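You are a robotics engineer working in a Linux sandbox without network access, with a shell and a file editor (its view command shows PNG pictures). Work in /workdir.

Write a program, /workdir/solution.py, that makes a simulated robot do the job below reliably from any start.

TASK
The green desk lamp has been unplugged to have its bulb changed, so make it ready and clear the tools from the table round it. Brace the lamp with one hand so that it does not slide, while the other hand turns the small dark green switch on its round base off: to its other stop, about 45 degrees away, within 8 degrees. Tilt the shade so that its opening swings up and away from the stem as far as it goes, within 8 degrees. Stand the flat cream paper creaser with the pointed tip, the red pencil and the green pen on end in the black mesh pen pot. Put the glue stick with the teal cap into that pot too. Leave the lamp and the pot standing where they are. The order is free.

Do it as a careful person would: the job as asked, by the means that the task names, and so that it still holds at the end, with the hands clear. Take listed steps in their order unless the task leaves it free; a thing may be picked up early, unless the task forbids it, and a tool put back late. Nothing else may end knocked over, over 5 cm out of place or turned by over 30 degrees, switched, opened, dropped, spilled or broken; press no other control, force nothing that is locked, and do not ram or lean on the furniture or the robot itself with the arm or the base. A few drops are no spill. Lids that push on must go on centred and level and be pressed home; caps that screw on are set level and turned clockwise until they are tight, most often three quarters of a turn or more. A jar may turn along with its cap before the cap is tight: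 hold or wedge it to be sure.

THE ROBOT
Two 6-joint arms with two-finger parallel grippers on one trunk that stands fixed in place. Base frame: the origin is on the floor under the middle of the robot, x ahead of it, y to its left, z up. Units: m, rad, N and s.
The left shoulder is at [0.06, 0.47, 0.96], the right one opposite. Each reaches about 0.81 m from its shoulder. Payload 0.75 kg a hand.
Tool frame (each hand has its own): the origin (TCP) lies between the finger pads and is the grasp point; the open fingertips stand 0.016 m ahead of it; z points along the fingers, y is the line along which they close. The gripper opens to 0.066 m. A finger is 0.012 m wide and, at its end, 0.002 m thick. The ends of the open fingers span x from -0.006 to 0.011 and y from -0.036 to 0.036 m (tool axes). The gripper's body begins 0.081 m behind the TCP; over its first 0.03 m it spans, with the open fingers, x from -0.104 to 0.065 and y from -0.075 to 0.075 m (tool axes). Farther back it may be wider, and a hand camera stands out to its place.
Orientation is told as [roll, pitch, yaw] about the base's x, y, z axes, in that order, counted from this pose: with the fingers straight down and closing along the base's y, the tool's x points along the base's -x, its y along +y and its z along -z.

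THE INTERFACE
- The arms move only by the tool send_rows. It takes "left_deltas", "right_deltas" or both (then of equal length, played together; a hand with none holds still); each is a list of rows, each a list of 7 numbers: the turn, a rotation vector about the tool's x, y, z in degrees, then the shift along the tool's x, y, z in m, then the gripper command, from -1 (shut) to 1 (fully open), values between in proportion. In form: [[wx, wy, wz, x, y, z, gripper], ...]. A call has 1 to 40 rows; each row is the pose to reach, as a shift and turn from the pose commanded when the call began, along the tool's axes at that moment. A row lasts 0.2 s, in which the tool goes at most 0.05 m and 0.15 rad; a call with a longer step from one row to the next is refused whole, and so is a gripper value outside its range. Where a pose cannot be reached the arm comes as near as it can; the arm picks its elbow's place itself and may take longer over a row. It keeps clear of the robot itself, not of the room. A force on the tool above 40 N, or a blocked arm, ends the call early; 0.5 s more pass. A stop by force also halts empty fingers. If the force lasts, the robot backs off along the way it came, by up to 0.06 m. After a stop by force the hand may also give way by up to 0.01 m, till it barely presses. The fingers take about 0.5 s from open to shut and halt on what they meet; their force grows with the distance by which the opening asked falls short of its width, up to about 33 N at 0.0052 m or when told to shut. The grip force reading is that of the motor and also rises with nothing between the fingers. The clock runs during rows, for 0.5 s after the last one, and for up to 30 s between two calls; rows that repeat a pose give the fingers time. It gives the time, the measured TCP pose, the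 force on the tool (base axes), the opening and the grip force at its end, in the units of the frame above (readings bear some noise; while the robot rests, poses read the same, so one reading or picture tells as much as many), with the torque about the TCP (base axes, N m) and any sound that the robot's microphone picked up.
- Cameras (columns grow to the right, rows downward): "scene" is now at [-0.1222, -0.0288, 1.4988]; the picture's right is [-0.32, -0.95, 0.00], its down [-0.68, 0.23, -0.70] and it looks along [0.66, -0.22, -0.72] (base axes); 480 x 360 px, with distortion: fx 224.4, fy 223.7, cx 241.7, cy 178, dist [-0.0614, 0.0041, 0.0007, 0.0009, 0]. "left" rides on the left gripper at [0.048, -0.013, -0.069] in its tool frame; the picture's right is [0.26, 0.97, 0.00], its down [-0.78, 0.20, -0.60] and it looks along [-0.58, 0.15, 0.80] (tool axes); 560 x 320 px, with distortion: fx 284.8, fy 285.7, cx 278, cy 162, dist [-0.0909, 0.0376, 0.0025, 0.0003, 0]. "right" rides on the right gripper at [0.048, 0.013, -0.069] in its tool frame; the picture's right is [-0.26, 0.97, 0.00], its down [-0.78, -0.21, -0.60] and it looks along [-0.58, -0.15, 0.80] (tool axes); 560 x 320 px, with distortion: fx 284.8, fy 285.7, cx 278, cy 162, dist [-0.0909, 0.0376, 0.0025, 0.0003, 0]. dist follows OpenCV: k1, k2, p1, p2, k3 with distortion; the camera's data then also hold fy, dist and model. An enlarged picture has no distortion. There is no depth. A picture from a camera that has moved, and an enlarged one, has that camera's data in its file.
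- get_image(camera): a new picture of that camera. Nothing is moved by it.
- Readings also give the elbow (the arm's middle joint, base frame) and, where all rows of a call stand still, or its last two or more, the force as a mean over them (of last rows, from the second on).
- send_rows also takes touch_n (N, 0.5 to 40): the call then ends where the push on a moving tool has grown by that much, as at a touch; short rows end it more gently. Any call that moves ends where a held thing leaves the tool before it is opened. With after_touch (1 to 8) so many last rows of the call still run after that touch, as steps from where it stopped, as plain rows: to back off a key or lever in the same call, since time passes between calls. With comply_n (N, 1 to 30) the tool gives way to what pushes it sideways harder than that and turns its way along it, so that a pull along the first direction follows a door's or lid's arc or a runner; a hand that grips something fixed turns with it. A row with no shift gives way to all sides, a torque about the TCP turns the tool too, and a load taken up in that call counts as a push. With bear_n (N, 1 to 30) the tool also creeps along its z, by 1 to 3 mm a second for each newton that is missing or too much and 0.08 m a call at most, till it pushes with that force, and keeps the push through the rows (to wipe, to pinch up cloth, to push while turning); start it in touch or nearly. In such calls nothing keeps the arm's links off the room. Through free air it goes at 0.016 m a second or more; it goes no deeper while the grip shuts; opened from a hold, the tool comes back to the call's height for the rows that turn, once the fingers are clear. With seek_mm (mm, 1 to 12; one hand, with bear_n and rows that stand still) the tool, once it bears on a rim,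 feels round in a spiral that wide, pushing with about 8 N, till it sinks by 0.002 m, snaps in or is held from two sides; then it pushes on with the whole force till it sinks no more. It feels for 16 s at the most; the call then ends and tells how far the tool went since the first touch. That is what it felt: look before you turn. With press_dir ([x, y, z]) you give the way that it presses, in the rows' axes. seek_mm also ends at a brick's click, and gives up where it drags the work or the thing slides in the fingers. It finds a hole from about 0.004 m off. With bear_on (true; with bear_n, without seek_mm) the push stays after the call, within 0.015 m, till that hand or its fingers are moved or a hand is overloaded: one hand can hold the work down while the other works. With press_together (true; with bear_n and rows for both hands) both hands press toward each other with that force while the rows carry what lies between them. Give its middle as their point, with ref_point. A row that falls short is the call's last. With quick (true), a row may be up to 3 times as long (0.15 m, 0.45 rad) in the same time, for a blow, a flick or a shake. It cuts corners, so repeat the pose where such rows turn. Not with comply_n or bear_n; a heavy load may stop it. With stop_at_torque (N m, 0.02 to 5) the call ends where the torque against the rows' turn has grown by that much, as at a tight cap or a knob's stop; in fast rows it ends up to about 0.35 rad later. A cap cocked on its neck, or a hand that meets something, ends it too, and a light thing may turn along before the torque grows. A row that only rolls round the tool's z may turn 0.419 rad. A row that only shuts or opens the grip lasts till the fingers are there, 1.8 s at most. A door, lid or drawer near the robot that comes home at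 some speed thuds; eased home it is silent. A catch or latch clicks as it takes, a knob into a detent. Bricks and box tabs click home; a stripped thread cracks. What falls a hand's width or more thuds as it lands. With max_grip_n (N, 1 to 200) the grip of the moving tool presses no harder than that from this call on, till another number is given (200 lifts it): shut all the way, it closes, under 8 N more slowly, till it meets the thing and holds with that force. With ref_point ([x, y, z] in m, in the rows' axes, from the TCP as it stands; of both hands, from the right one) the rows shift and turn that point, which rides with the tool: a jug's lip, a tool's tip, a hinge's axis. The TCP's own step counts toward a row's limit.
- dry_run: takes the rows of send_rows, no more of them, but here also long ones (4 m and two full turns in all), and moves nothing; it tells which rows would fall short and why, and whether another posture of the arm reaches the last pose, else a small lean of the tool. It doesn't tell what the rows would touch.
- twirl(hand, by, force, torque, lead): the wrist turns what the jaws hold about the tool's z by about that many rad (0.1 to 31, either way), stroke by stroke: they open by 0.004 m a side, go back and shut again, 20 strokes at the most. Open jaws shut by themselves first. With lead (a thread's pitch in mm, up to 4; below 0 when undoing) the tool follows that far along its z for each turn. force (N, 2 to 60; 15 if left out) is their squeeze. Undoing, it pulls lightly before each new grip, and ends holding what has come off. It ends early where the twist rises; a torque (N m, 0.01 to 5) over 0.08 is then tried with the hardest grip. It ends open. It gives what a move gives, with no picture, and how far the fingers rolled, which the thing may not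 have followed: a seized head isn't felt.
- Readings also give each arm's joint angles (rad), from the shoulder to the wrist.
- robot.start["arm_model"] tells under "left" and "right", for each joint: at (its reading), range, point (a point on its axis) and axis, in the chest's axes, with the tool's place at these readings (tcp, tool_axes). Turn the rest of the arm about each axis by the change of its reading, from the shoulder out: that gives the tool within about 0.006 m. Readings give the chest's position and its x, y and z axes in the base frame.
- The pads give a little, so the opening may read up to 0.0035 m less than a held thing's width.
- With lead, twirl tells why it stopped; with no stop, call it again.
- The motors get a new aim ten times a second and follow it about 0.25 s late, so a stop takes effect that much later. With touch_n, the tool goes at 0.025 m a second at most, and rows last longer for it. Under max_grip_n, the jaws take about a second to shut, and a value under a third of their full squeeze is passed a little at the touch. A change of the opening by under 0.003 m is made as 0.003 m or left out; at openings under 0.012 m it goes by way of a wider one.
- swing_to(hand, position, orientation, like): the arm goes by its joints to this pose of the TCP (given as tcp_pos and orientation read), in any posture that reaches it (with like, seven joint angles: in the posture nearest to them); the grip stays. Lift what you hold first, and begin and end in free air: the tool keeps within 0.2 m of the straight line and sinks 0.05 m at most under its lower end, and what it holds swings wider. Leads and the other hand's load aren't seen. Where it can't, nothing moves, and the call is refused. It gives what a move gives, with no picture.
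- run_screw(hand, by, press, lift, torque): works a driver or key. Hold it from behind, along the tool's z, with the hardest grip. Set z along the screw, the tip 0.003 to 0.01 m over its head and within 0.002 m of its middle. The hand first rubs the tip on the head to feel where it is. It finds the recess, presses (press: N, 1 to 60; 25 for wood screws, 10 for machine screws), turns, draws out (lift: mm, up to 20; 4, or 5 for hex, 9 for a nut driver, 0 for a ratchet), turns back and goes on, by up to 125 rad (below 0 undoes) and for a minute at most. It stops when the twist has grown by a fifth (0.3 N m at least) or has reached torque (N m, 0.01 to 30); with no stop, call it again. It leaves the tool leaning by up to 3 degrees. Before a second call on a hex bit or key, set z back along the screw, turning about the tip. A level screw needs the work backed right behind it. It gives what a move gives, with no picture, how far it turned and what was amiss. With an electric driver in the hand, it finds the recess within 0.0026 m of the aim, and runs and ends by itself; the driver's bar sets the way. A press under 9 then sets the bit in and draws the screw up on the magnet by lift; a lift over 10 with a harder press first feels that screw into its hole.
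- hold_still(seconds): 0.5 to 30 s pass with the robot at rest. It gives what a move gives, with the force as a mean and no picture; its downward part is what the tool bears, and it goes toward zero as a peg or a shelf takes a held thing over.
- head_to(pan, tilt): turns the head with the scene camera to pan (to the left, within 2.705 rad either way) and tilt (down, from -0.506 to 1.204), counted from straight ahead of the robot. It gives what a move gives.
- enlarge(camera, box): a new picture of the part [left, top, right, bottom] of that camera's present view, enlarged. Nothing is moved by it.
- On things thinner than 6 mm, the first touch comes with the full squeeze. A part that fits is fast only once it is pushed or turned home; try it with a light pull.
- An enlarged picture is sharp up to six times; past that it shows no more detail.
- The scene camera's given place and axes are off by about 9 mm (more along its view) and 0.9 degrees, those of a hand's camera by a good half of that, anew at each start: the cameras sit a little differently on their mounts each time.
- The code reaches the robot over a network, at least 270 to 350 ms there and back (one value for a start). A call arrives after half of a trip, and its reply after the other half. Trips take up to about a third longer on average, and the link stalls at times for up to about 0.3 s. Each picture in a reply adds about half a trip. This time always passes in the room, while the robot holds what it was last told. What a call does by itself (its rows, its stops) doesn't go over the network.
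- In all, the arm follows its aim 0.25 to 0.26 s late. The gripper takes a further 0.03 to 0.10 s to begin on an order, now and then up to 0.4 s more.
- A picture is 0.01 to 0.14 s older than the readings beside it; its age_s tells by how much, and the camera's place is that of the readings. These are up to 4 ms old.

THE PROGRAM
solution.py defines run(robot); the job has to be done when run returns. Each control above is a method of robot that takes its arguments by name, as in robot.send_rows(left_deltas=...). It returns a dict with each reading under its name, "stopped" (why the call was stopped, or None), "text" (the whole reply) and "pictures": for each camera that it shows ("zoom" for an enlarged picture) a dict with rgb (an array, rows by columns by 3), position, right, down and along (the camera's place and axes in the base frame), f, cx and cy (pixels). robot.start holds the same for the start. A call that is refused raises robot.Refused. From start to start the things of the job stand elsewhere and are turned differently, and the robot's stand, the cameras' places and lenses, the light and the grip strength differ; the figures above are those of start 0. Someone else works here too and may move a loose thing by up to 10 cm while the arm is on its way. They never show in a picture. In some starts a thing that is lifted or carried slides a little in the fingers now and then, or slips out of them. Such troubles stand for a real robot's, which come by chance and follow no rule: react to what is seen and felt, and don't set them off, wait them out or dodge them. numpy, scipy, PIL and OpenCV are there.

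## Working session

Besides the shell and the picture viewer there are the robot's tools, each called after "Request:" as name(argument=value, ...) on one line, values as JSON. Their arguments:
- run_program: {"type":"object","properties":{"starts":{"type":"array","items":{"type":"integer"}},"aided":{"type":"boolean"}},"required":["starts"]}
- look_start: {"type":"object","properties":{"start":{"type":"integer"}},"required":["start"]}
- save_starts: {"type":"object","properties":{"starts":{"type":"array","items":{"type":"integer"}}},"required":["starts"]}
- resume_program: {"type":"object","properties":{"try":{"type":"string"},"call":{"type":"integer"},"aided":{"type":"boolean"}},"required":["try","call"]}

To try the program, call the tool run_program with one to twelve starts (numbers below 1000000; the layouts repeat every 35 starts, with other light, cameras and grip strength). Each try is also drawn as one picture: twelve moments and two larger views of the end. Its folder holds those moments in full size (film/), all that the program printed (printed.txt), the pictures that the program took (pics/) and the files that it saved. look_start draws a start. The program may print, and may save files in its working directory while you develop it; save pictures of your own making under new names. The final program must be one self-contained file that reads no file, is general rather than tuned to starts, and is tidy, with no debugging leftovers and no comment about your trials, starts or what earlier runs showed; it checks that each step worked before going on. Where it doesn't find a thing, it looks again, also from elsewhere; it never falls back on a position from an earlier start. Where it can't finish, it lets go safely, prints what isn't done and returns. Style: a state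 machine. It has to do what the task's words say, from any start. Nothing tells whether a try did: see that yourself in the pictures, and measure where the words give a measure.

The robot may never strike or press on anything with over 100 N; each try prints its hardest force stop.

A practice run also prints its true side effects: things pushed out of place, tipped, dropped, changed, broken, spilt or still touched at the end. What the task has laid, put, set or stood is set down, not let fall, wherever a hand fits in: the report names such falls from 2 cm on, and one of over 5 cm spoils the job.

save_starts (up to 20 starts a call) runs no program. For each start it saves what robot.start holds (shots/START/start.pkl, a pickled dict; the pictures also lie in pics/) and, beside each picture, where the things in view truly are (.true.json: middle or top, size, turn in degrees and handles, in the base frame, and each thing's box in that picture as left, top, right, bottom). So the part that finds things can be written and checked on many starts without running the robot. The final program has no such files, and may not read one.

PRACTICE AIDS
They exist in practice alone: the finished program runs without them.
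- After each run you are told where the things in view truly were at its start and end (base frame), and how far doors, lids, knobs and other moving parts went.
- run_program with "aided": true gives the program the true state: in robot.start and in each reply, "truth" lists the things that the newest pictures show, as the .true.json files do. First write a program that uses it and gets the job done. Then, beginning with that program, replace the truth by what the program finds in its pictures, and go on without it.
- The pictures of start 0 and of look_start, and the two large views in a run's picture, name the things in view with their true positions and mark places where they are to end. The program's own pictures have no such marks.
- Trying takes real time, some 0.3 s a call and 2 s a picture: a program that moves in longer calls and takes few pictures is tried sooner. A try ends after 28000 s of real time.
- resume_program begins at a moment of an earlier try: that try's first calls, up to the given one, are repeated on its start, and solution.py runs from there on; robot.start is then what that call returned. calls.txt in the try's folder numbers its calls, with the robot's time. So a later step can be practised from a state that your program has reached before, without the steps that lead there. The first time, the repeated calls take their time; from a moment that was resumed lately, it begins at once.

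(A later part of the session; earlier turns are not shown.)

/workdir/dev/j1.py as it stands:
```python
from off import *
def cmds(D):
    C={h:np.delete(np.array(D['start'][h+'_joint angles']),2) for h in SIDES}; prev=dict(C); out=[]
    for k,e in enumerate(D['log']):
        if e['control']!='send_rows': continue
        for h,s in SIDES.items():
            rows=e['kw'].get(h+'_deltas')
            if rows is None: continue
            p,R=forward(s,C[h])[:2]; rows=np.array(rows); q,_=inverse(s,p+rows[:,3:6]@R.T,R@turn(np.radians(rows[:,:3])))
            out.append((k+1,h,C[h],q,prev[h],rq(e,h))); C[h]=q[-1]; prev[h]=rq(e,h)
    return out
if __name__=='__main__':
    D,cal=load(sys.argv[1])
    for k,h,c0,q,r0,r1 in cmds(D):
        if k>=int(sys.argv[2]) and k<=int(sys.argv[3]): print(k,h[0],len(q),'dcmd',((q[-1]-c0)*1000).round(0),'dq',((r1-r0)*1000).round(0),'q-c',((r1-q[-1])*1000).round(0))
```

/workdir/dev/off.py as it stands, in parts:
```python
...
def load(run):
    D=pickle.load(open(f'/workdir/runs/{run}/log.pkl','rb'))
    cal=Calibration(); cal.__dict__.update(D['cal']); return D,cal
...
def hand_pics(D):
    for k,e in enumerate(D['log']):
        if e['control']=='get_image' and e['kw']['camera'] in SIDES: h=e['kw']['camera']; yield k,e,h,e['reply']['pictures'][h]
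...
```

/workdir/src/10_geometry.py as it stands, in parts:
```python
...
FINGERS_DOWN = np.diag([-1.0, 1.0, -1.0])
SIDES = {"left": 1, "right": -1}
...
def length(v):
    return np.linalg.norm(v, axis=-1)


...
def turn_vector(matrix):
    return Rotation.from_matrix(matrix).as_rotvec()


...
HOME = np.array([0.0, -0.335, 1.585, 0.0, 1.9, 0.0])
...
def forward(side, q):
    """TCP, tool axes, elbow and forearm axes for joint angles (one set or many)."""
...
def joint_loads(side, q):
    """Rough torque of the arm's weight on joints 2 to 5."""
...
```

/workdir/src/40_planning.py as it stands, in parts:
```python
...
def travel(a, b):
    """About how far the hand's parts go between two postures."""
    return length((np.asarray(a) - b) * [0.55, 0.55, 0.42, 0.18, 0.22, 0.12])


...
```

```bash
cd /workdir; cat > dev/j2.py <<'EOF'
from j1 import *
import os
def jac(s,q):
    p,R=forward(s,q)[:2]; P,RR=forward(s,q+1e-6*np.eye(6))[:2]
    return np.c_[(P-p),turn_vector(RR@R.T)].T/1e-6
for r in sorted(os.listdir('/workdir/runs')):
    if r[:3] not in('007','009'): continue
    D,cal=load(r); C=cmds(D)
    for h,s in SIDES.items():
        E=[];TQ=[];LD=[];DIR=[]
        for k,hh,c0,q,r0,r1 in C:
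            if hh!=h or travel(r1,HOME)<.08: continue
            st=D['log'][k-1]['state']; TQ.append(jac(s,r1).T@np.r_[st[h+'_ft_force'],st[h+'_torque']]); E.append(r1-q[-1]); LD.append(np.r_[0,joint_loads(s,r1),0])
        E,TQ,LD=map(np.array,(E,TQ,LD))
        if r[:3]=='009':
            for j in range(6):
                A=np.c_[TQ[:,j],LD[:,j],np.ones(len(E))]; c=np.linalg.lstsq(A,E[:,j],rcond=None)[0]
                print(r,h,j+1,'k %.0f sag/Nm %.4f off %.4f rms %.4f'%(1/c[0],c[1],c[2],(A@c-E[:,j]).std()),'tq',TQ[:,j].round(1)[:14],'load',LD[:,j].min().round(1),LD[:,j].max().round(1))
D,cal=load('009_start3'); d=[]
for k,e,h,p in hand_pics(D):
    st=e['state']; R=Rotation.from_euler('xyz',st[h+'_orientation']).as_matrix()@FINGERS_DOWN
    d.append(length(st[h+'_tcp_pos']+R@cal.mount[SIDES[h]][0]-p['position'])*1000)
print(np.round(d,1))
EOF
cd dev; python3 j2.py
```

```text
009_start3 left 1 k -3732 sag/Nm 0.0000 off -0.0030 rms 0.0013 tq [-0.2 -0.7 -0.4  2.5  2.7  2.6 -2.9  1.  -1.6 -0.3 -3.1] load 0.0 0.0
009_start3 left 2 k 157 sag/Nm 0.0044 off -0.0155 rms 0.0058 tq [-1.6 -3.2 -2.6 -2.2 -2.4 -2.2  2.1  4.3  1.   3.3  4.6] load 4.2 8.4
009_start3 left 3 k 484 sag/Nm 0.0114 off -0.0394 rms 0.0042 tq [-1.8 -3.4 -1.8  2.7  2.2  2.4 -2.1  3.5 -1.   2.4 -1.5] load 3.0 3.4
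009_start3 left 4 k 1002 sag/Nm 0.0405 off -0.0065 rms 0.0029 tq [-0.1  0.5  0.  -1.1 -0.6 -0.9  0.6 -1.   0.4 -0.8  0.6] load -0.4 -0.0
009_start3 left 5 k 6135 sag/Nm 0.0175 off 0.0005 rms 0.0039 tq [ 0.  -0.8 -0.3  2.9  3.1  2.6 -2.5 -0.  -1.1 -0.1 -3.6] load -0.3 0.1
009_start3 left 6 k 119 sag/Nm 0.0000 off 0.0100 rms 0.0049 tq [-0.  -0.1  0.  -0.1  0.1 -0.  -0.1  0.   0.1 -0.1 -0. ] load 0.0 0.0
009_start3 right 1 k 1106 sag/Nm 0.0000 off 0.0005 rms 0.0035 tq [-0.2  0.5  0.2  0.2  0.8  0.5 -0.8 -1.7 -1.5  1.   0.4 -0.8  0.2  1.5] load 0.0 0.0
009_start3 right 2 k 203 sag/Nm 0.0005 off 0.0052 rms 0.0113 tq [-1.6 -2.7 -2.8 -0.2  0.2  0.9  0.8  0.8  1.1 -3.   1.1  1.1 -1.9 -1.2] load 4.2 7.4
009_start3 right 3 k 449 sag/Nm 0.0071 off -0.0236 rms 0.0053 tq [-2.3 -2.  -3.  -5.3  4.4  4.9 -4.4 -4.3 -4.3 -3.4  4.7 -3.9 -1.1 -1.6] load 2.6 3.6
009_start3 right 4 k -873 sag/Nm -0.0044 off 0.0065 rms 0.0047 tq [-0.1  0.6  0.  -0.  -0.5 -0.6  0.3  0.2  0.3  0.7 -0.5  0.4 -0.4 -1.2] load -0.4 0.6
009_start3 right 5 k 2193 sag/Nm 0.0059 off 0.0019 rms 0.0051 tq [-0.2  0.1 -1.5 -4.1  2.9  3.  -3.  -3.1 -2.9 -0.9  2.  -2.7  0.6 -0.9] load -0.5 0.4
009_start3 right 6 k 23 sag/Nm 0.0000 off -0.0046 rms 0.0051 tq [-0.1 -0.1 -0.  -0.1 -0.  -0.  -0.1  0.   0.1  0.   0.   0.   0.1 -0. ] load 0.0 0.0
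[0.2 0.5 2.2 0.6 0.2 0.6 1.1 0.4 1.3 0.2 0.6 0.9 0.9]
```

```bash
cd /workdir && ls -la . src dev runs && wc -l src/*.py dev/*.py && cat src/10_geometry.py
```

```text
.:
total 120
drwxr-xr-x  9 agent agent  4096 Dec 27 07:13 .
drwxr-xr-x 22 root  root   4096 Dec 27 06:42 ..
drwxr-xr-x  2 agent agent  4096 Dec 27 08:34 dev
-rw-r--r--  1 agent agent   904 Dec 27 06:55 mont.py
drwxr-xr-x  2 agent agent  4096 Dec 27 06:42 pics
drwxr-xr-x 17 agent agent  4096 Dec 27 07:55 runs
drwxr-xr-x 42 agent agent  4096 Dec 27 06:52 shots
-rw-r--r--  1 agent agent 75182 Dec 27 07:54 solution.py
drwxr-xr-x  2 agent agent  4096 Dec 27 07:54 src
drwxr-xr-x  3 agent agent  4096 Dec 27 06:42 start0
-rw-r--r--  1 agent agent   276 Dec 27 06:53 truth.py
drwxr-xr-x  2 agent agent  4096 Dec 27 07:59 v

dev:
total 59788
drwxr-xr-x 2 agent agent     4096 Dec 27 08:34 .
drwxr-xr-x 9 agent agent     4096 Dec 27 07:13 ..
-rw-r--r-- 1 agent agent     2113 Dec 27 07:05 ba.py
-rw-r--r-- 1 agent agent     1816 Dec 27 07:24 common.py
-rw-r--r-- 1 agent agent      726 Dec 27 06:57 e1.py
-rw-r--r-- 1 agent agent      895 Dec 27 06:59 e2.py
-rw-r--r-- 1 agent agent     3637 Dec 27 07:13 e3.py
-rw-r--r-- 1 agent agent      419 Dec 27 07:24 e4.py
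-rw-r--r-- 1 agent agent     1306 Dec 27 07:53 e5.py
-rw-r--r-- 1 agent agent      921 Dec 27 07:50 fake.py
-rw-r--r-- 1 agent agent     1013 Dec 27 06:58 g.py
-rw-r--r-- 1 agent agent      810 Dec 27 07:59 j1.py
-rw-r--r-- 1 agent agent     1229 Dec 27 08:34 j2.py
-rw-r--r-- 1 agent agent 12193317 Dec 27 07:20 lampviews.pkl
-rw-r--r-- 1 agent agent     4547 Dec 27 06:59 lib0.py
-rw-r--r-- 1 agent agent     3350 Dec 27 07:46 off.py
-rw-r--r-- 1 agent agent      519 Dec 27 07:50 p1.py
-rw-r--r-- 1 agent agent     1607 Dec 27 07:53 rec.py
-rw-r--r-- 1 agent agent 48902664 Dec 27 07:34 recal.pkl
-rw-r--r-- 1 agent agent     1733 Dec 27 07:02 reg.py
-rw-r--r-- 1 agent agent     3289 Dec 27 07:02 reg2.py
-rw-r--r-- 1 agent agent     1055 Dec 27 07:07 t1.py
-rw-r--r-- 1 agent agent      449 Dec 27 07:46 t10.py
-rw-r--r-- 1 agent agent     2596 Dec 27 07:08 t2.py
-rw-r--r-- 1 agent agent      617 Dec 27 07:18 t3.py
-rw-r--r-- 1 agent agent      936 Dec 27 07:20 t4.py
-rw-r--r-- 1 agent agent     3320 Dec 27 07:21 t5.py
-rw-r--r-- 1 agent agent      627 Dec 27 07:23 t6.py
-rw-r--r-- 1 agent agent      386 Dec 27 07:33 t7.py
-rw-r--r-- 1 agent agent      555 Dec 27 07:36 t8.py
-rw-r--r-- 1 agent agent      842 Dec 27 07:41 t9.py

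runs:
total 68
drwxr-xr-x 17 agent agent 4096 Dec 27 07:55 .
drwxr-xr-x  9 agent agent 4096 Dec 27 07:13 ..
drwxr-xr-x  4 agent agent 4096 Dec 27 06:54 003_start3
drwxr-xr-x  4 agent agent 4096 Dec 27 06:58 004_start2
drwxr-xr-x  4 agent agent 4096 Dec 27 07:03 005_start2
drwxr-xr-x  4 agent agent 4096 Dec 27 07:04 005_start5
drwxr-xr-x  4 agent agent 4096 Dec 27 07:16 006_start0
drwxr-xr-x  4 agent agent 4096 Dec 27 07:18 006_start3
drwxr-xr-x  4 agent agent 4096 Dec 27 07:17 006_start6
drwxr-xr-x  4 agent agent 4096 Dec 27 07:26 007_start11
drwxr-xr-x  4 agent agent 4096 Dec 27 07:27 007_start15
drwxr-xr-x  4 agent agent 4096 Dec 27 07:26 007_start26
drwxr-xr-x  4 agent agent 4096 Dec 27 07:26 007_start27
drwxr-xr-x  4 agent agent 4096 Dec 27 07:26 007_start30
drwxr-xr-x  4 agent agent 4096 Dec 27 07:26 007_start4
drwxr-xr-x  4 agent agent 4096 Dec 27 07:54 008_start3
drwxr-xr-x  4 agent agent 4096 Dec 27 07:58 009_start3

src:
total 92
drwxr-xr-x 2 agent agent  4096 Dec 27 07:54 .
drwxr-xr-x 9 agent agent  4096 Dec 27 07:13 ..
-rw-r--r-- 1 agent agent  4482 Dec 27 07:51 10_geometry.py
-rw-r--r-- 1 agent agent 15937 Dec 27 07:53 20_views.py
-rw-r--r-- 1 agent agent 18676 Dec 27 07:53 30_things.py
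-rw-r--r-- 1 agent agent  8017 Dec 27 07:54 40_planning.py
-rw-r--r-- 1 agent agent  7995 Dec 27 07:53 50_arm.py
-rw-r--r-- 1 agent agent 12328 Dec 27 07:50 60_plans.py
-rw-r--r-- 1 agent agent  4834 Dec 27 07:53 70_job.py
   124 src/10_geometry.py
   324 src/20_views.py
   331 src/30_things.py
   171 src/40_planning.py
   167 src/50_arm.py
   196 src/60_plans.py
    97 src/70_job.py
    38 dev/ba.py
    28 dev/common.py
    18 dev/e1.py
    21 dev/e2.py
    56 dev/e3.py
    10 dev/e4.py
    19 dev/e5.py
    15 dev/fake.py
    16 dev/g.py
    15 dev/j1.py
    23 dev/j2.py
    81 dev/lib0.py
    55 dev/off.py
     9 dev/p1.py
    32 dev/rec.py
    31 dev/reg.py
    60 dev/reg2.py
    23 dev/t1.py
     8 dev/t10.py
    44 dev/t2.py
    11 dev/t3.py
    14 dev/t4.py
    55 dev/t5.py
     8 dev/t6.py
     8 dev/t7.py
    10 dev/t8.py
    11 dev/t9.py
  2129 total
from functools import cached_property, partial
from types import SimpleNamespace

import cv2
import numpy as np
from scipy.ndimage import binary_propagation, distance_transform_edt, map_coordinates
from scipy.spatial.transform import Rotation

TABLE = 0.75
UP = np.array([0.0, 0.0, 1.0])
FINGERS_DOWN = np.diag([-1.0, 1.0, -1.0])
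SIDES = {"left": 1, "right": -1}


class Trouble(Exception):
    """A step did not work; the state machine decides how to go on."""


# ---------------------------------------------------------------- geometry

def unit(v):
    v = np.asarray(v, float)
    return v / np.linalg.norm(v, axis=-1, keepdims=True)


def length(v):
    return np.linalg.norm(v, axis=-1)


def wrap(angle):
    return (angle + np.pi) % (2 * np.pi) - np.pi


def turn(rotvec):
    rotvec = np.array(rotvec, float)
    return Rotation.from_rotvec(rotvec.reshape(-1, 3)).as_matrix().reshape(rotvec.shape + (3,))


def turn_vector(matrix):
    return Rotation.from_matrix(matrix).as_rotvec()


def about_y(angle):
    return turn(np.multiply.outer(angle, [0.0, 1.0, 0.0]))


def about_z(angle):
    return turn(np.multiply.outer(angle, UP))


def heading(angle):
    """Level unit vector(s) at this bearing."""
    return np.stack([np.cos(angle), np.sin(angle), np.zeros_like(angle)], -1)


def bearing(v):
    return np.arctan2(v[..., 1], v[..., 0])


def leaning(towards, tilt, roll):
    """Tool axes with the fingers tilted from straight down towards a bearing, then rolled."""
    return about_z(towards) @ about_y(-np.asarray(tilt)) @ FINGERS_DOWN @ about_z(roll)


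def combinations(*ranges):
    return [grid.ravel() for grid in np.meshgrid(*ranges, indexing="ij")]


def at_height(point, z):
    return np.array([point[0], point[1], z])


def ring(centre, radius, count=48):
    return centre + radius * heading(np.linspace(0, 2 * np.pi, count, endpoint=False))


# ---------------------------------------------------------------- kinematics

UPPER_ARM, FOREARM, HAND, ARM_BEND = 0.3059, 0.300, 0.1998, 0.196
# The wrist's pitch is kept positive, so that no path crosses its singularity.
JOINT_LOW = np.array([-1.2, -1.2, 0.12, -2.92, 0.2, -2.85])
JOINT_HIGH = np.array([1.9, 1.185, 2.9, 2.92, 2.12, 2.85])
HOME = np.array([0.0, -0.335, 1.585, 0.0, 1.9, 0.0])


def shoulder(side):
    return np.array([0.06, 0.47 * side, 0.96])


def forward(side, q):
    """TCP, tool axes, elbow and forearm axes for joint angles (one set or many)."""
    q = np.asarray(q, float)
    base = about_z(-side * q[..., 0])
    elbow = shoulder(side) + UPPER_ARM * (base @ about_y(q[..., 1] + ARM_BEND))[..., 2]
    forearm = base @ about_y(q[..., 1] + q[..., 2]) @ about_z(-side * q[..., 3])
    axes = forearm @ about_y(q[..., 4]) @ about_z(-side * q[..., 5])
    return elbow + FOREARM * forearm[..., 2] + HAND * axes[..., 2], axes, elbow, forearm


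def inverse(side, tcp, axes):
    """Joint angles for tool poses, and how far (rad) they stay within their limits."""
    wrist = tcp - HAND * axes[..., 2] - shoulder(side)
    span = np.clip(length(wrist), 0.05, UPPER_ARM + FOREARM - 1e-6)
    slope = np.arctan2(length(wrist[..., :2]), wrist[..., 2])
    upper = slope - np.arccos((UPPER_ARM ** 2 + span ** 2 - FOREARM ** 2) / (2 * UPPER_ARM * span))
    lower = slope + np.arccos((FOREARM ** 2 + span ** 2 - UPPER_ARM ** 2) / (2 * FOREARM * span))
    rest = np.swapaxes(about_z(bearing(wrist)) @ about_y(lower), -1, -2) @ axes
    q = np.stack([-side * bearing(wrist), upper - ARM_BEND, lower - upper + ARM_BEND,
                  -side * np.arctan2(rest[..., 1, 2], rest[..., 0, 2]),
                  np.arccos(np.clip(rest[..., 2, 2], -1, 1)),
                  -side * np.arctan2(rest[..., 2, 1], -rest[..., 2, 0])], -1)
    room = np.minimum(q - JOINT_LOW, JOINT_HIGH - q).min(-1)
    return q, np.minimum(room, 5 * (UPPER_ARM + FOREARM - 0.008 - length(wrist)))


def joint_loads(side, q):
    """Rough torque of the arm's weight on joints 2 to 5."""
    tcp, axes, elbow, forearm = forward(side, q)
    wrist = tcp - HAND * axes[:, 2]
    pitch = heading(np.pi / 2 - side * q[0])
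    weights = [(6.5, tcp - 0.1 * axes[:, 2]), (7.5, 0.4 * elbow + 0.6 * wrist), (8.0, (shoulder(side) + elbow) / 2)]
    joints = [(shoulder(side), pitch, 3), (elbow, pitch, 2), (wrist, -side * forearm[:, 2], 1), (wrist, forearm[:, 1], 1)]
    return np.array([sum(np.cross(axis, at - point)[2] * -weight for weight, at in weights[:count])
                     for point, axis, count in joints])
```

```bash
cd /workdir && cat src/20_views.py
```

```text
# ---------------------------------------------------------------- pictures

PIXEL = 0.001


class View:
    """A picture with its camera's lens and calibrated pose."""

    def __init__(self, picture, position, axes, clear=None):
        self.picture, self.position, self.axes = picture, position, axes
        self.rgb = picture["rgb"]
        self.size = np.array(self.rgb.shape[1::-1])
        self.focal = np.array([picture["f"], picture.get("fy", picture["f"])])
        self.centre = np.array([picture["cx"], picture["cy"]])
        self.dist = np.array(picture.get("dist", np.zeros(5)), float)
        self.clear = np.ones(self.rgb.shape[:2], np.uint8) if clear is None else clear

    @cached_property
    def colours(self):
        return colour_maps(self.rgb, self.clear > 0)

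    def project(self, points):
        local = (points - self.position) @ self.axes
        depth = np.maximum(local[..., 2], 1e-4)
        x, y = np.clip(local[..., 0] / depth, -1.6, 1.6), np.clip(local[..., 1] / depth, -1.6, 1.6)
        k1, k2, p1, p2, k3 = self.dist
        r2 = x * x + y * y
        gain = 1 + r2 * (k1 + r2 * (k2 + r2 * k3))
        bent = [x * gain + 2 * p1 * x * y + p2 * (r2 + 2 * x * x), y * gain + p1 * (r2 + 2 * y * y) + 2 * p2 * x * y]
        return np.stack(bent, -1) * self.focal + self.centre

    def colour_at(self, points, colour):
        """How well the picture fits a colour (or one for each column) at a 2-D array of points."""
        pixels = self.project(points).astype(np.float32)
        pixels[(pixels[..., 1] < 0) | (pixels[..., 1] > self.size[1] - 1)] = -1e5
        pixels[..., 1] += colour * self.size[1]
        return cv2.remap(self.colours.reshape(-1, self.size[0]), pixels, None, cv2.INTER_LINEAR, borderValue=np.nan)

    def outline(self, points):
        """The outline of a convex solid in the picture."""
        ahead = points[(points - self.position) @ self.axes[:, 2] > 0.004]
        return cv2.convexHull(np.round(self.project(ahead)).astype(np.int32)) if len(ahead) > 2 else None

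    def hide(self, solids):
        """Mark what lies behind these convex solids as unseen."""
        for outline in map(self.outline, solids):
            if outline is not None:
                cv2.fillConvexPoly(self.clear, outline, 0)
        return self

    def local_rays(self, pixels):
        lens = np.array([[self.focal[0], 0, self.centre[0]], [0, self.focal[1], self.centre[1]], [0, 0, 1]])
        flat = cv2.undistortPoints(np.array(pixels, float).reshape(-1, 1, 2), lens, self.dist).reshape(-1, 2)
        return np.c_[flat, np.ones(len(flat))]

    def on_level(self, pixels, z):
        return meet_level(self.position, self.local_rays(pixels) @ self.axes.T, z)

    def resample(self, points, image=None):
        """The picture's colours at a 2-D array of points, and which of them are seen."""
        pixels = self.project(points).astype(np.float32)
        image = self.rgb if image is None else image
        return (cv2.remap(image, pixels, None, cv2.INTER_LINEAR, borderMode=cv2.BORDER_REPLICATE),
                cv2.remap(self.clear, pixels, None, cv2.INTER_NEAREST) > 0)


def meet_level(origin, rays, z):
    return origin + rays * ((z - origin[2]) / rays[..., 2:])


def camera_axes(picture):
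    return turn(turn_vector(np.array([picture["right"], picture["down"], picture["along"]]).T))


def level_grid(low, high, z):
    """Points of a level patch: rows run along x, columns along y."""
    x, y = np.meshgrid(np.arange(low[0], high[0] - 1e-6, PIXEL), np.arange(low[1], high[1] - 1e-6, PIXEL), indexing="ij")
    return np.stack([x, y, np.full_like(x, z)], -1)


def blur(image, sigma):
    return cv2.GaussianBlur(image.astype(np.float32), (0, 0), sigma)


def shrink(mask, size):
    return cv2.erode(mask.astype(np.uint8), np.ones((size, size), np.uint8)) > 0


def wooden(image):
    r, g, b = np.moveaxis(blur(image, 1.2), -1, 0)
    return (r > 1.06 * g) & (r > 1.14 * b) & (r > 18) & (r < 2.8 * g)


def ramp(value, low, high):
    return np.clip((value - low) / (high - low), 0, 1)


LAMP_GREEN, DARK_GREEN, RED, PEN_GREEN, TEAL, WHITE, BLACK, WOOD = range(8)


def colour_maps(image, seen):
    """How well each pixel fits each of the colours above, from 0 to 1; NaN where it is unseen."""
    r, g, b = np.moveaxis(np.log(blur(image, 0.8) + 4), -1, 0)
    green, blue = g - r, b - g
    wood = (green < -0.25) & (green > -0.8) & (blue < -0.45) & seen
    level = np.median(r[wood]) if wood.mean() > 0.03 else 4.75
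    lit = ramp(g - level, -1.9, -1.4)
    pale = ramp(np.abs(green), 0.3, 0.15) * ramp(np.abs(blue), 0.45, 0.25)
    maps = np.array([
        ramp(green, -0.22, -0.02) * ramp(blue, -0.3, -0.55) * lit,
        ramp(green, 0.15, 0.45) * ramp(blue, -0.3, -0.55),
        ramp(blue - green, 0.1, 0.6) * ramp(green, -0.2, -0.4),
        ramp(green, -0.05, 0.25) * ramp(blue, -1.0, -0.75) * ramp(blue, 0.0, -0.15) * lit,
        ramp(green, 0.2, 0.5) * ramp(blue, -0.45, -0.28) * lit,
        ramp(b - level, -0.55, 0.75) * pale,
        ramp(r - level, 0.15, -0.85),
        ramp(green, -0.12, -0.25) * ramp(blue, -0.15, -0.35)], np.float32)
    return np.where(seen, maps, np.float32("nan"))


def grain(image, seen):
    """The wood's grain with even contrast, and where there is wood."""
    mask = shrink(wooden(image) & seen, 5)
    grey = np.log(image.astype(np.float32) @ np.float32([0.5, 0.4, 0.1]) + 5) * mask
    band = mask * (blur(grey, 1) / (blur(mask, 1) + 1e-4) - blur(grey, 4) / (blur(mask, 4) + 1e-4))
    return band / np.sqrt(blur(band * band, 10) + 1e-5), mask


class TableMap(View):
    """Enlarged scene pictures, stitched into what that camera would see looking straight down."""

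    LOW, HIGH = np.array([0.15, -0.55]), np.array([0.85, 0.60])

    def __init__(self, views):
        self.points = level_grid(self.LOW, self.HIGH, TABLE)
        position, self.scene_axes = views[0].position, views[0].axes
        total, weight = 0, 0
        for view in views:
            image, seen = view.resample(self.points)
            share = cv2.distanceTransform(seen.astype(np.uint8), cv2.DIST_L2, 3).clip(0, 200)
            total, weight = total + image * share[..., None], weight + share
        row, column = (position[:2] - self.LOW) / PIXEL
        picture = {"rgb": (total / np.maximum(weight, 1e-3)[..., None]).astype(np.uint8),
                   "f": (position[2] - TABLE) / PIXEL, "cx": column, "cy": row}
        super().__init__(picture, position, np.array([[0, 1, 0], [1, 0, 0], [0, 0, -1.0]]), (weight > 0).astype(np.uint8))
        self.grain, self.wood = grain(self.rgb, weight > 0)

    def cell(self, point):
        index = np.round((np.asarray(point)[..., :2] - self.LOW) / PIXEL).astype(int)
        return np.clip(index, 0, np.array(self.clear.shape) - 1)

    def scene_rays(self, points):
        return (points - self.position) @ self.scene_axes

    def match(self, view, scene_pose, reach, tolerance):
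        """Pixels of a hand picture whose grain is found in the map, with the scene camera's rays to it."""
        (top, left), (bottom, right) = self.cell(view.position - 0.4), self.cell(view.position + 0.4)
        points = self.points[top:bottom, left:right]

        def corrected(map_points):
            return meet_level(scene_pose[0], self.scene_rays(map_points) @ scene_pose[1].T, TABLE)

        image, seen = view.resample(corrected(points))
        distance = length(points - view.position)
        band, mask = grain(image, seen & (distance < min(0.48, 3.0 * (view.position[2] - TABLE))))
        padded = np.pad(self.grain, reach)[top:, left:]
        half = 24 if mask.sum() > 20000 else 15
        step = int(np.clip(np.sqrt(mask.sum() / 150), 7, 24))
        found = []
        for i in range(half, band.shape[0] - half, step):
            for j in range(half, band.shape[1] - half, step):
                patch = np.s_[i - half:i + half + 1, j - half:j + half + 1]
                if mask[patch].mean() < 0.6:
                    continue
                window = padded[i - half:i + half + 1 + 2 * reach, j - half:j + half + 1 + 2 * reach]
                fit = cv2.matchTemplate(window, band[patch], cv2.TM_CCOEFF_NORMED)
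                _, best, _, (col, row) = cv2.minMaxLoc(fit)
                if best > 0.33 and 0 < col < 2 * reach and 0 < row < 2 * reach:
                    shift = [row - reach + peak(*fit[row - 1:row + 2, col]), col - reach + peak(*fit[row, col - 1:col + 2]), 0]
                    found.append((points[i, j], points[i, j] + PIXEL * np.array(shift)))
        if len(found) < 12:
            return None
        expected, actual = np.array(found).transpose(1, 0, 2)
        _, agree = cv2.findHomography(expected[:, :2] / PIXEL, actual[:, :2] / PIXEL, cv2.RANSAC, tolerance / PIXEL)
        if agree is None or agree.sum() < max(12, 0.2 * len(found)):
            return None
        agree = agree.ravel() > 0
        return view.local_rays(view.project(corrected(expected[agree]))), self.scene_rays(actual[agree])


def peak(before, best, after):
    return 0.5 * (before - after) / (before - 2 * best + after - 1e-9)


# ---------------------------------------------------------------- calibration

# Outline of the two open fingertips as the right hand's camera sees them (tool axes).
FINGER_OUTLINES = np.array([
    [(15.3, -49.1, -20), (8.2, -32.1, 16), (-1.7, -32.2, 16), (-7.2, -30.6, -20)],
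    [(-17.4, 37.2, -20), (-1.4, 32.7, 16), (8.5, 32.9, 16), (14.6, 51.6, -20)]]) / 1000


class Calibration:
    """Running estimate of what the readings get wrong.

    It holds the pose error of the scene camera and, for each arm, the joints' zero errors, their
    sag under load and the pose error of the hand camera. Each hand picture that is matched with
    the table map refines it; the joints' play at that moment is estimated along with it.
    """

    SCENE_SPREAD = [0.012] * 3 + [0.01] * 3
    ARM_SPREAD = [0.015, 0.015, 0.02, 0.04, 0.03, 0.08] + [0.002, 0.003, 0.006, 0.006] + [0.005] * 3 + [0.006] * 3
    PLAY = np.array([0.002, 0.0015, 0.002, 0.002, 0.003, 0.0025])

    def __init__(self):
        self.state = np.zeros(6 + 2 * len(self.ARM_SPREAD))
        self.information = np.diag(np.array(self.SCENE_SPREAD + 2 * self.ARM_SPREAD) ** -2.0)
        self.play = {side: np.zeros(6) for side in SIDES.values()}
        self.matches = {side: 0 for side in SIDES.values()}
        self.mount = {}

    def part(self, side):
        start = 6 + (side < 0) * len(self.ARM_SPREAD)
        return slice(start, start + len(self.ARM_SPREAD))

    def scene_pose(self, position, axes, state=None):
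        error = (self.state if state is None else state)[:6]
        return position + axes @ error[:3], axes @ turn(error[3:])

    def scene_view(self, picture):
        return View(picture, *self.scene_pose(np.array(picture["position"]), camera_axes(picture)))

    def joint_errors(self, side, q, state=None, play=None):
        error = (self.state if state is None else state)[self.part(side)]
        return error[:6] + np.r_[0, error[6:10] * joint_loads(side, q), 0] + (self.play[side] if play is None else play)

    def camera_in_tool(self, side, state=None):
        error = (self.state if state is None else state)[self.part(side)]
        position, axes = self.mount[side]
        return position + error[10:13], turn(error[13:]) @ axes

    def hand_pose(self, side, q, state=None, play=None):
        tcp, axes, _, _ = forward(side, q + self.joint_errors(side, q, state, play))
        position, lens_axes = self.camera_in_tool(side, state)
        return tcp + axes @ position, axes @ lens_axes

    def update(self, side, misfit):
        """Gauss-Newton steps on misfit(state, play), weighed against what is known so far."""
        count = len(self.state)
        prior = np.zeros((count + 6, count + 6))
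        prior[:count, :count], prior[count:, count:] = self.information, np.diag(self.PLAY ** -2)
        start = np.r_[self.state, np.zeros(6)]
        active = np.r_[:6, self.part(side), count:count + 6]
        z = start.copy()
        for _ in range(3):
            residual = misfit(z[:count], z[count:])
            slope = np.zeros((len(residual), len(z)))
            for k in active:
                nudged = z + 1e-6 * (np.arange(len(z)) == k)
                slope[:, k] = (misfit(nudged[:count], nudged[count:]) - residual) / 1e-6
            total = prior + slope.T @ slope
            z = z - np.linalg.solve(total, prior @ (z - start) + slope.T @ residual)
        information = np.linalg.inv(np.linalg.inv(total)[:count, :count])
        return z[:count], z[count:], information, (z - start) @ prior @ (z - start)

    def register(self, side, q, picture, clear, table, scene_picture):
        """Match a hand picture with the map and learn from it. Tells whether that worked."""
        state, play = self.state, self.play[side]
        scene = np.array(scene_picture["position"]), camera_axes(scene_picture)
        stages = [(14, 0.0015, [0]), (5, 0.001, [0])]
        if self.matches[side] < 2:
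            stages.insert(0, (55, 0.002, [0] if self.matches[side] else np.arange(-0.12, 0.13, 0.04)))
        for reach, tolerance, rolls in stages:
            views = [View(picture, *self.hand_pose(side, q + roll * np.eye(6)[5], state, play), clear) for roll in rolls]
            found = [table.match(view, self.scene_pose(*scene, state), reach, tolerance) for view in views]
            if not any(found):
                return False
            hand_rays, scene_rays = max(filter(None, found), key=lambda pairs: len(pairs[0]))
            noise = np.array([0.0004, 0.0007]) * np.sqrt(max(1, len(hand_rays) / 12))

            def misfit(state, play):
                position, axes = self.hand_pose(side, q, state, play)
                origin, scene_axes = self.scene_pose(*scene, state)
                gap = meet_level(position, hand_rays @ axes.T, TABLE) - meet_level(origin, scene_rays @ scene_axes.T, TABLE)
                return (gap[:, :2] / noise).ravel()

            state, play, information, surprise = self.update(side, misfit)
        if surprise > 120:
            return False
        self.state, self.play[side], self.information = state, play, information
        self.matches[side] += 1
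        return True

    def fit_fingertips(self, side, picture):
        """Find where the hand camera sits from the outline of the open fingers."""
        red = blur(np.log(picture["rgb"][..., 0] + 10.0), 0.8)
        view = View(picture, *self.mount[side])
        corners = FINGER_OUTLINES * [1, -side, 1]
        points = np.concatenate([np.linspace(finger[k], finger[k + 1], n)[1:-1]
                                 for finger in corners for k, n in enumerate((22, 10, 22))])
        along = np.concatenate([np.tile(finger[k + 1] - finger[k], (n - 2, 1))
                                for finger in corners for k, n in enumerate((22, 10, 22))])
        outward = -side * unit(view.project(points + 0.01 * along) - view.project(points)) @ [[0, -1], [1, 0]]
        shift = np.zeros(3)
        for span, step, width in ((0.016, 0.001, 3.0), (0.0015, 0.00025, 1.2)):
            shifts = shift + np.array(combinations(*[np.arange(-span, span + step / 2, step)] * 3)).T
            pixels = view.project(points - shifts[:, None])
            edge = np.tanh(2 * (sample(red, pixels + width * outward) - sample(red, pixels - width * outward))).mean(1)
            shift = shifts[edge.argmax()]
        if edge.max() < 0.35:
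            return
        seen = view.project(corners.reshape(-1, 3) - shift)

        def misfit(state, _):
            placed = View(picture, *self.camera_in_tool(side, state))
            return ((placed.project(corners.reshape(-1, 3)) - seen) / 2.5).ravel()

        self.state, _, self.information, _ = self.update(side, misfit)


def sample(image, pixels):
    return map_coordinates(image, [pixels[..., 1], pixels[..., 0]], order=1, mode="nearest")
```

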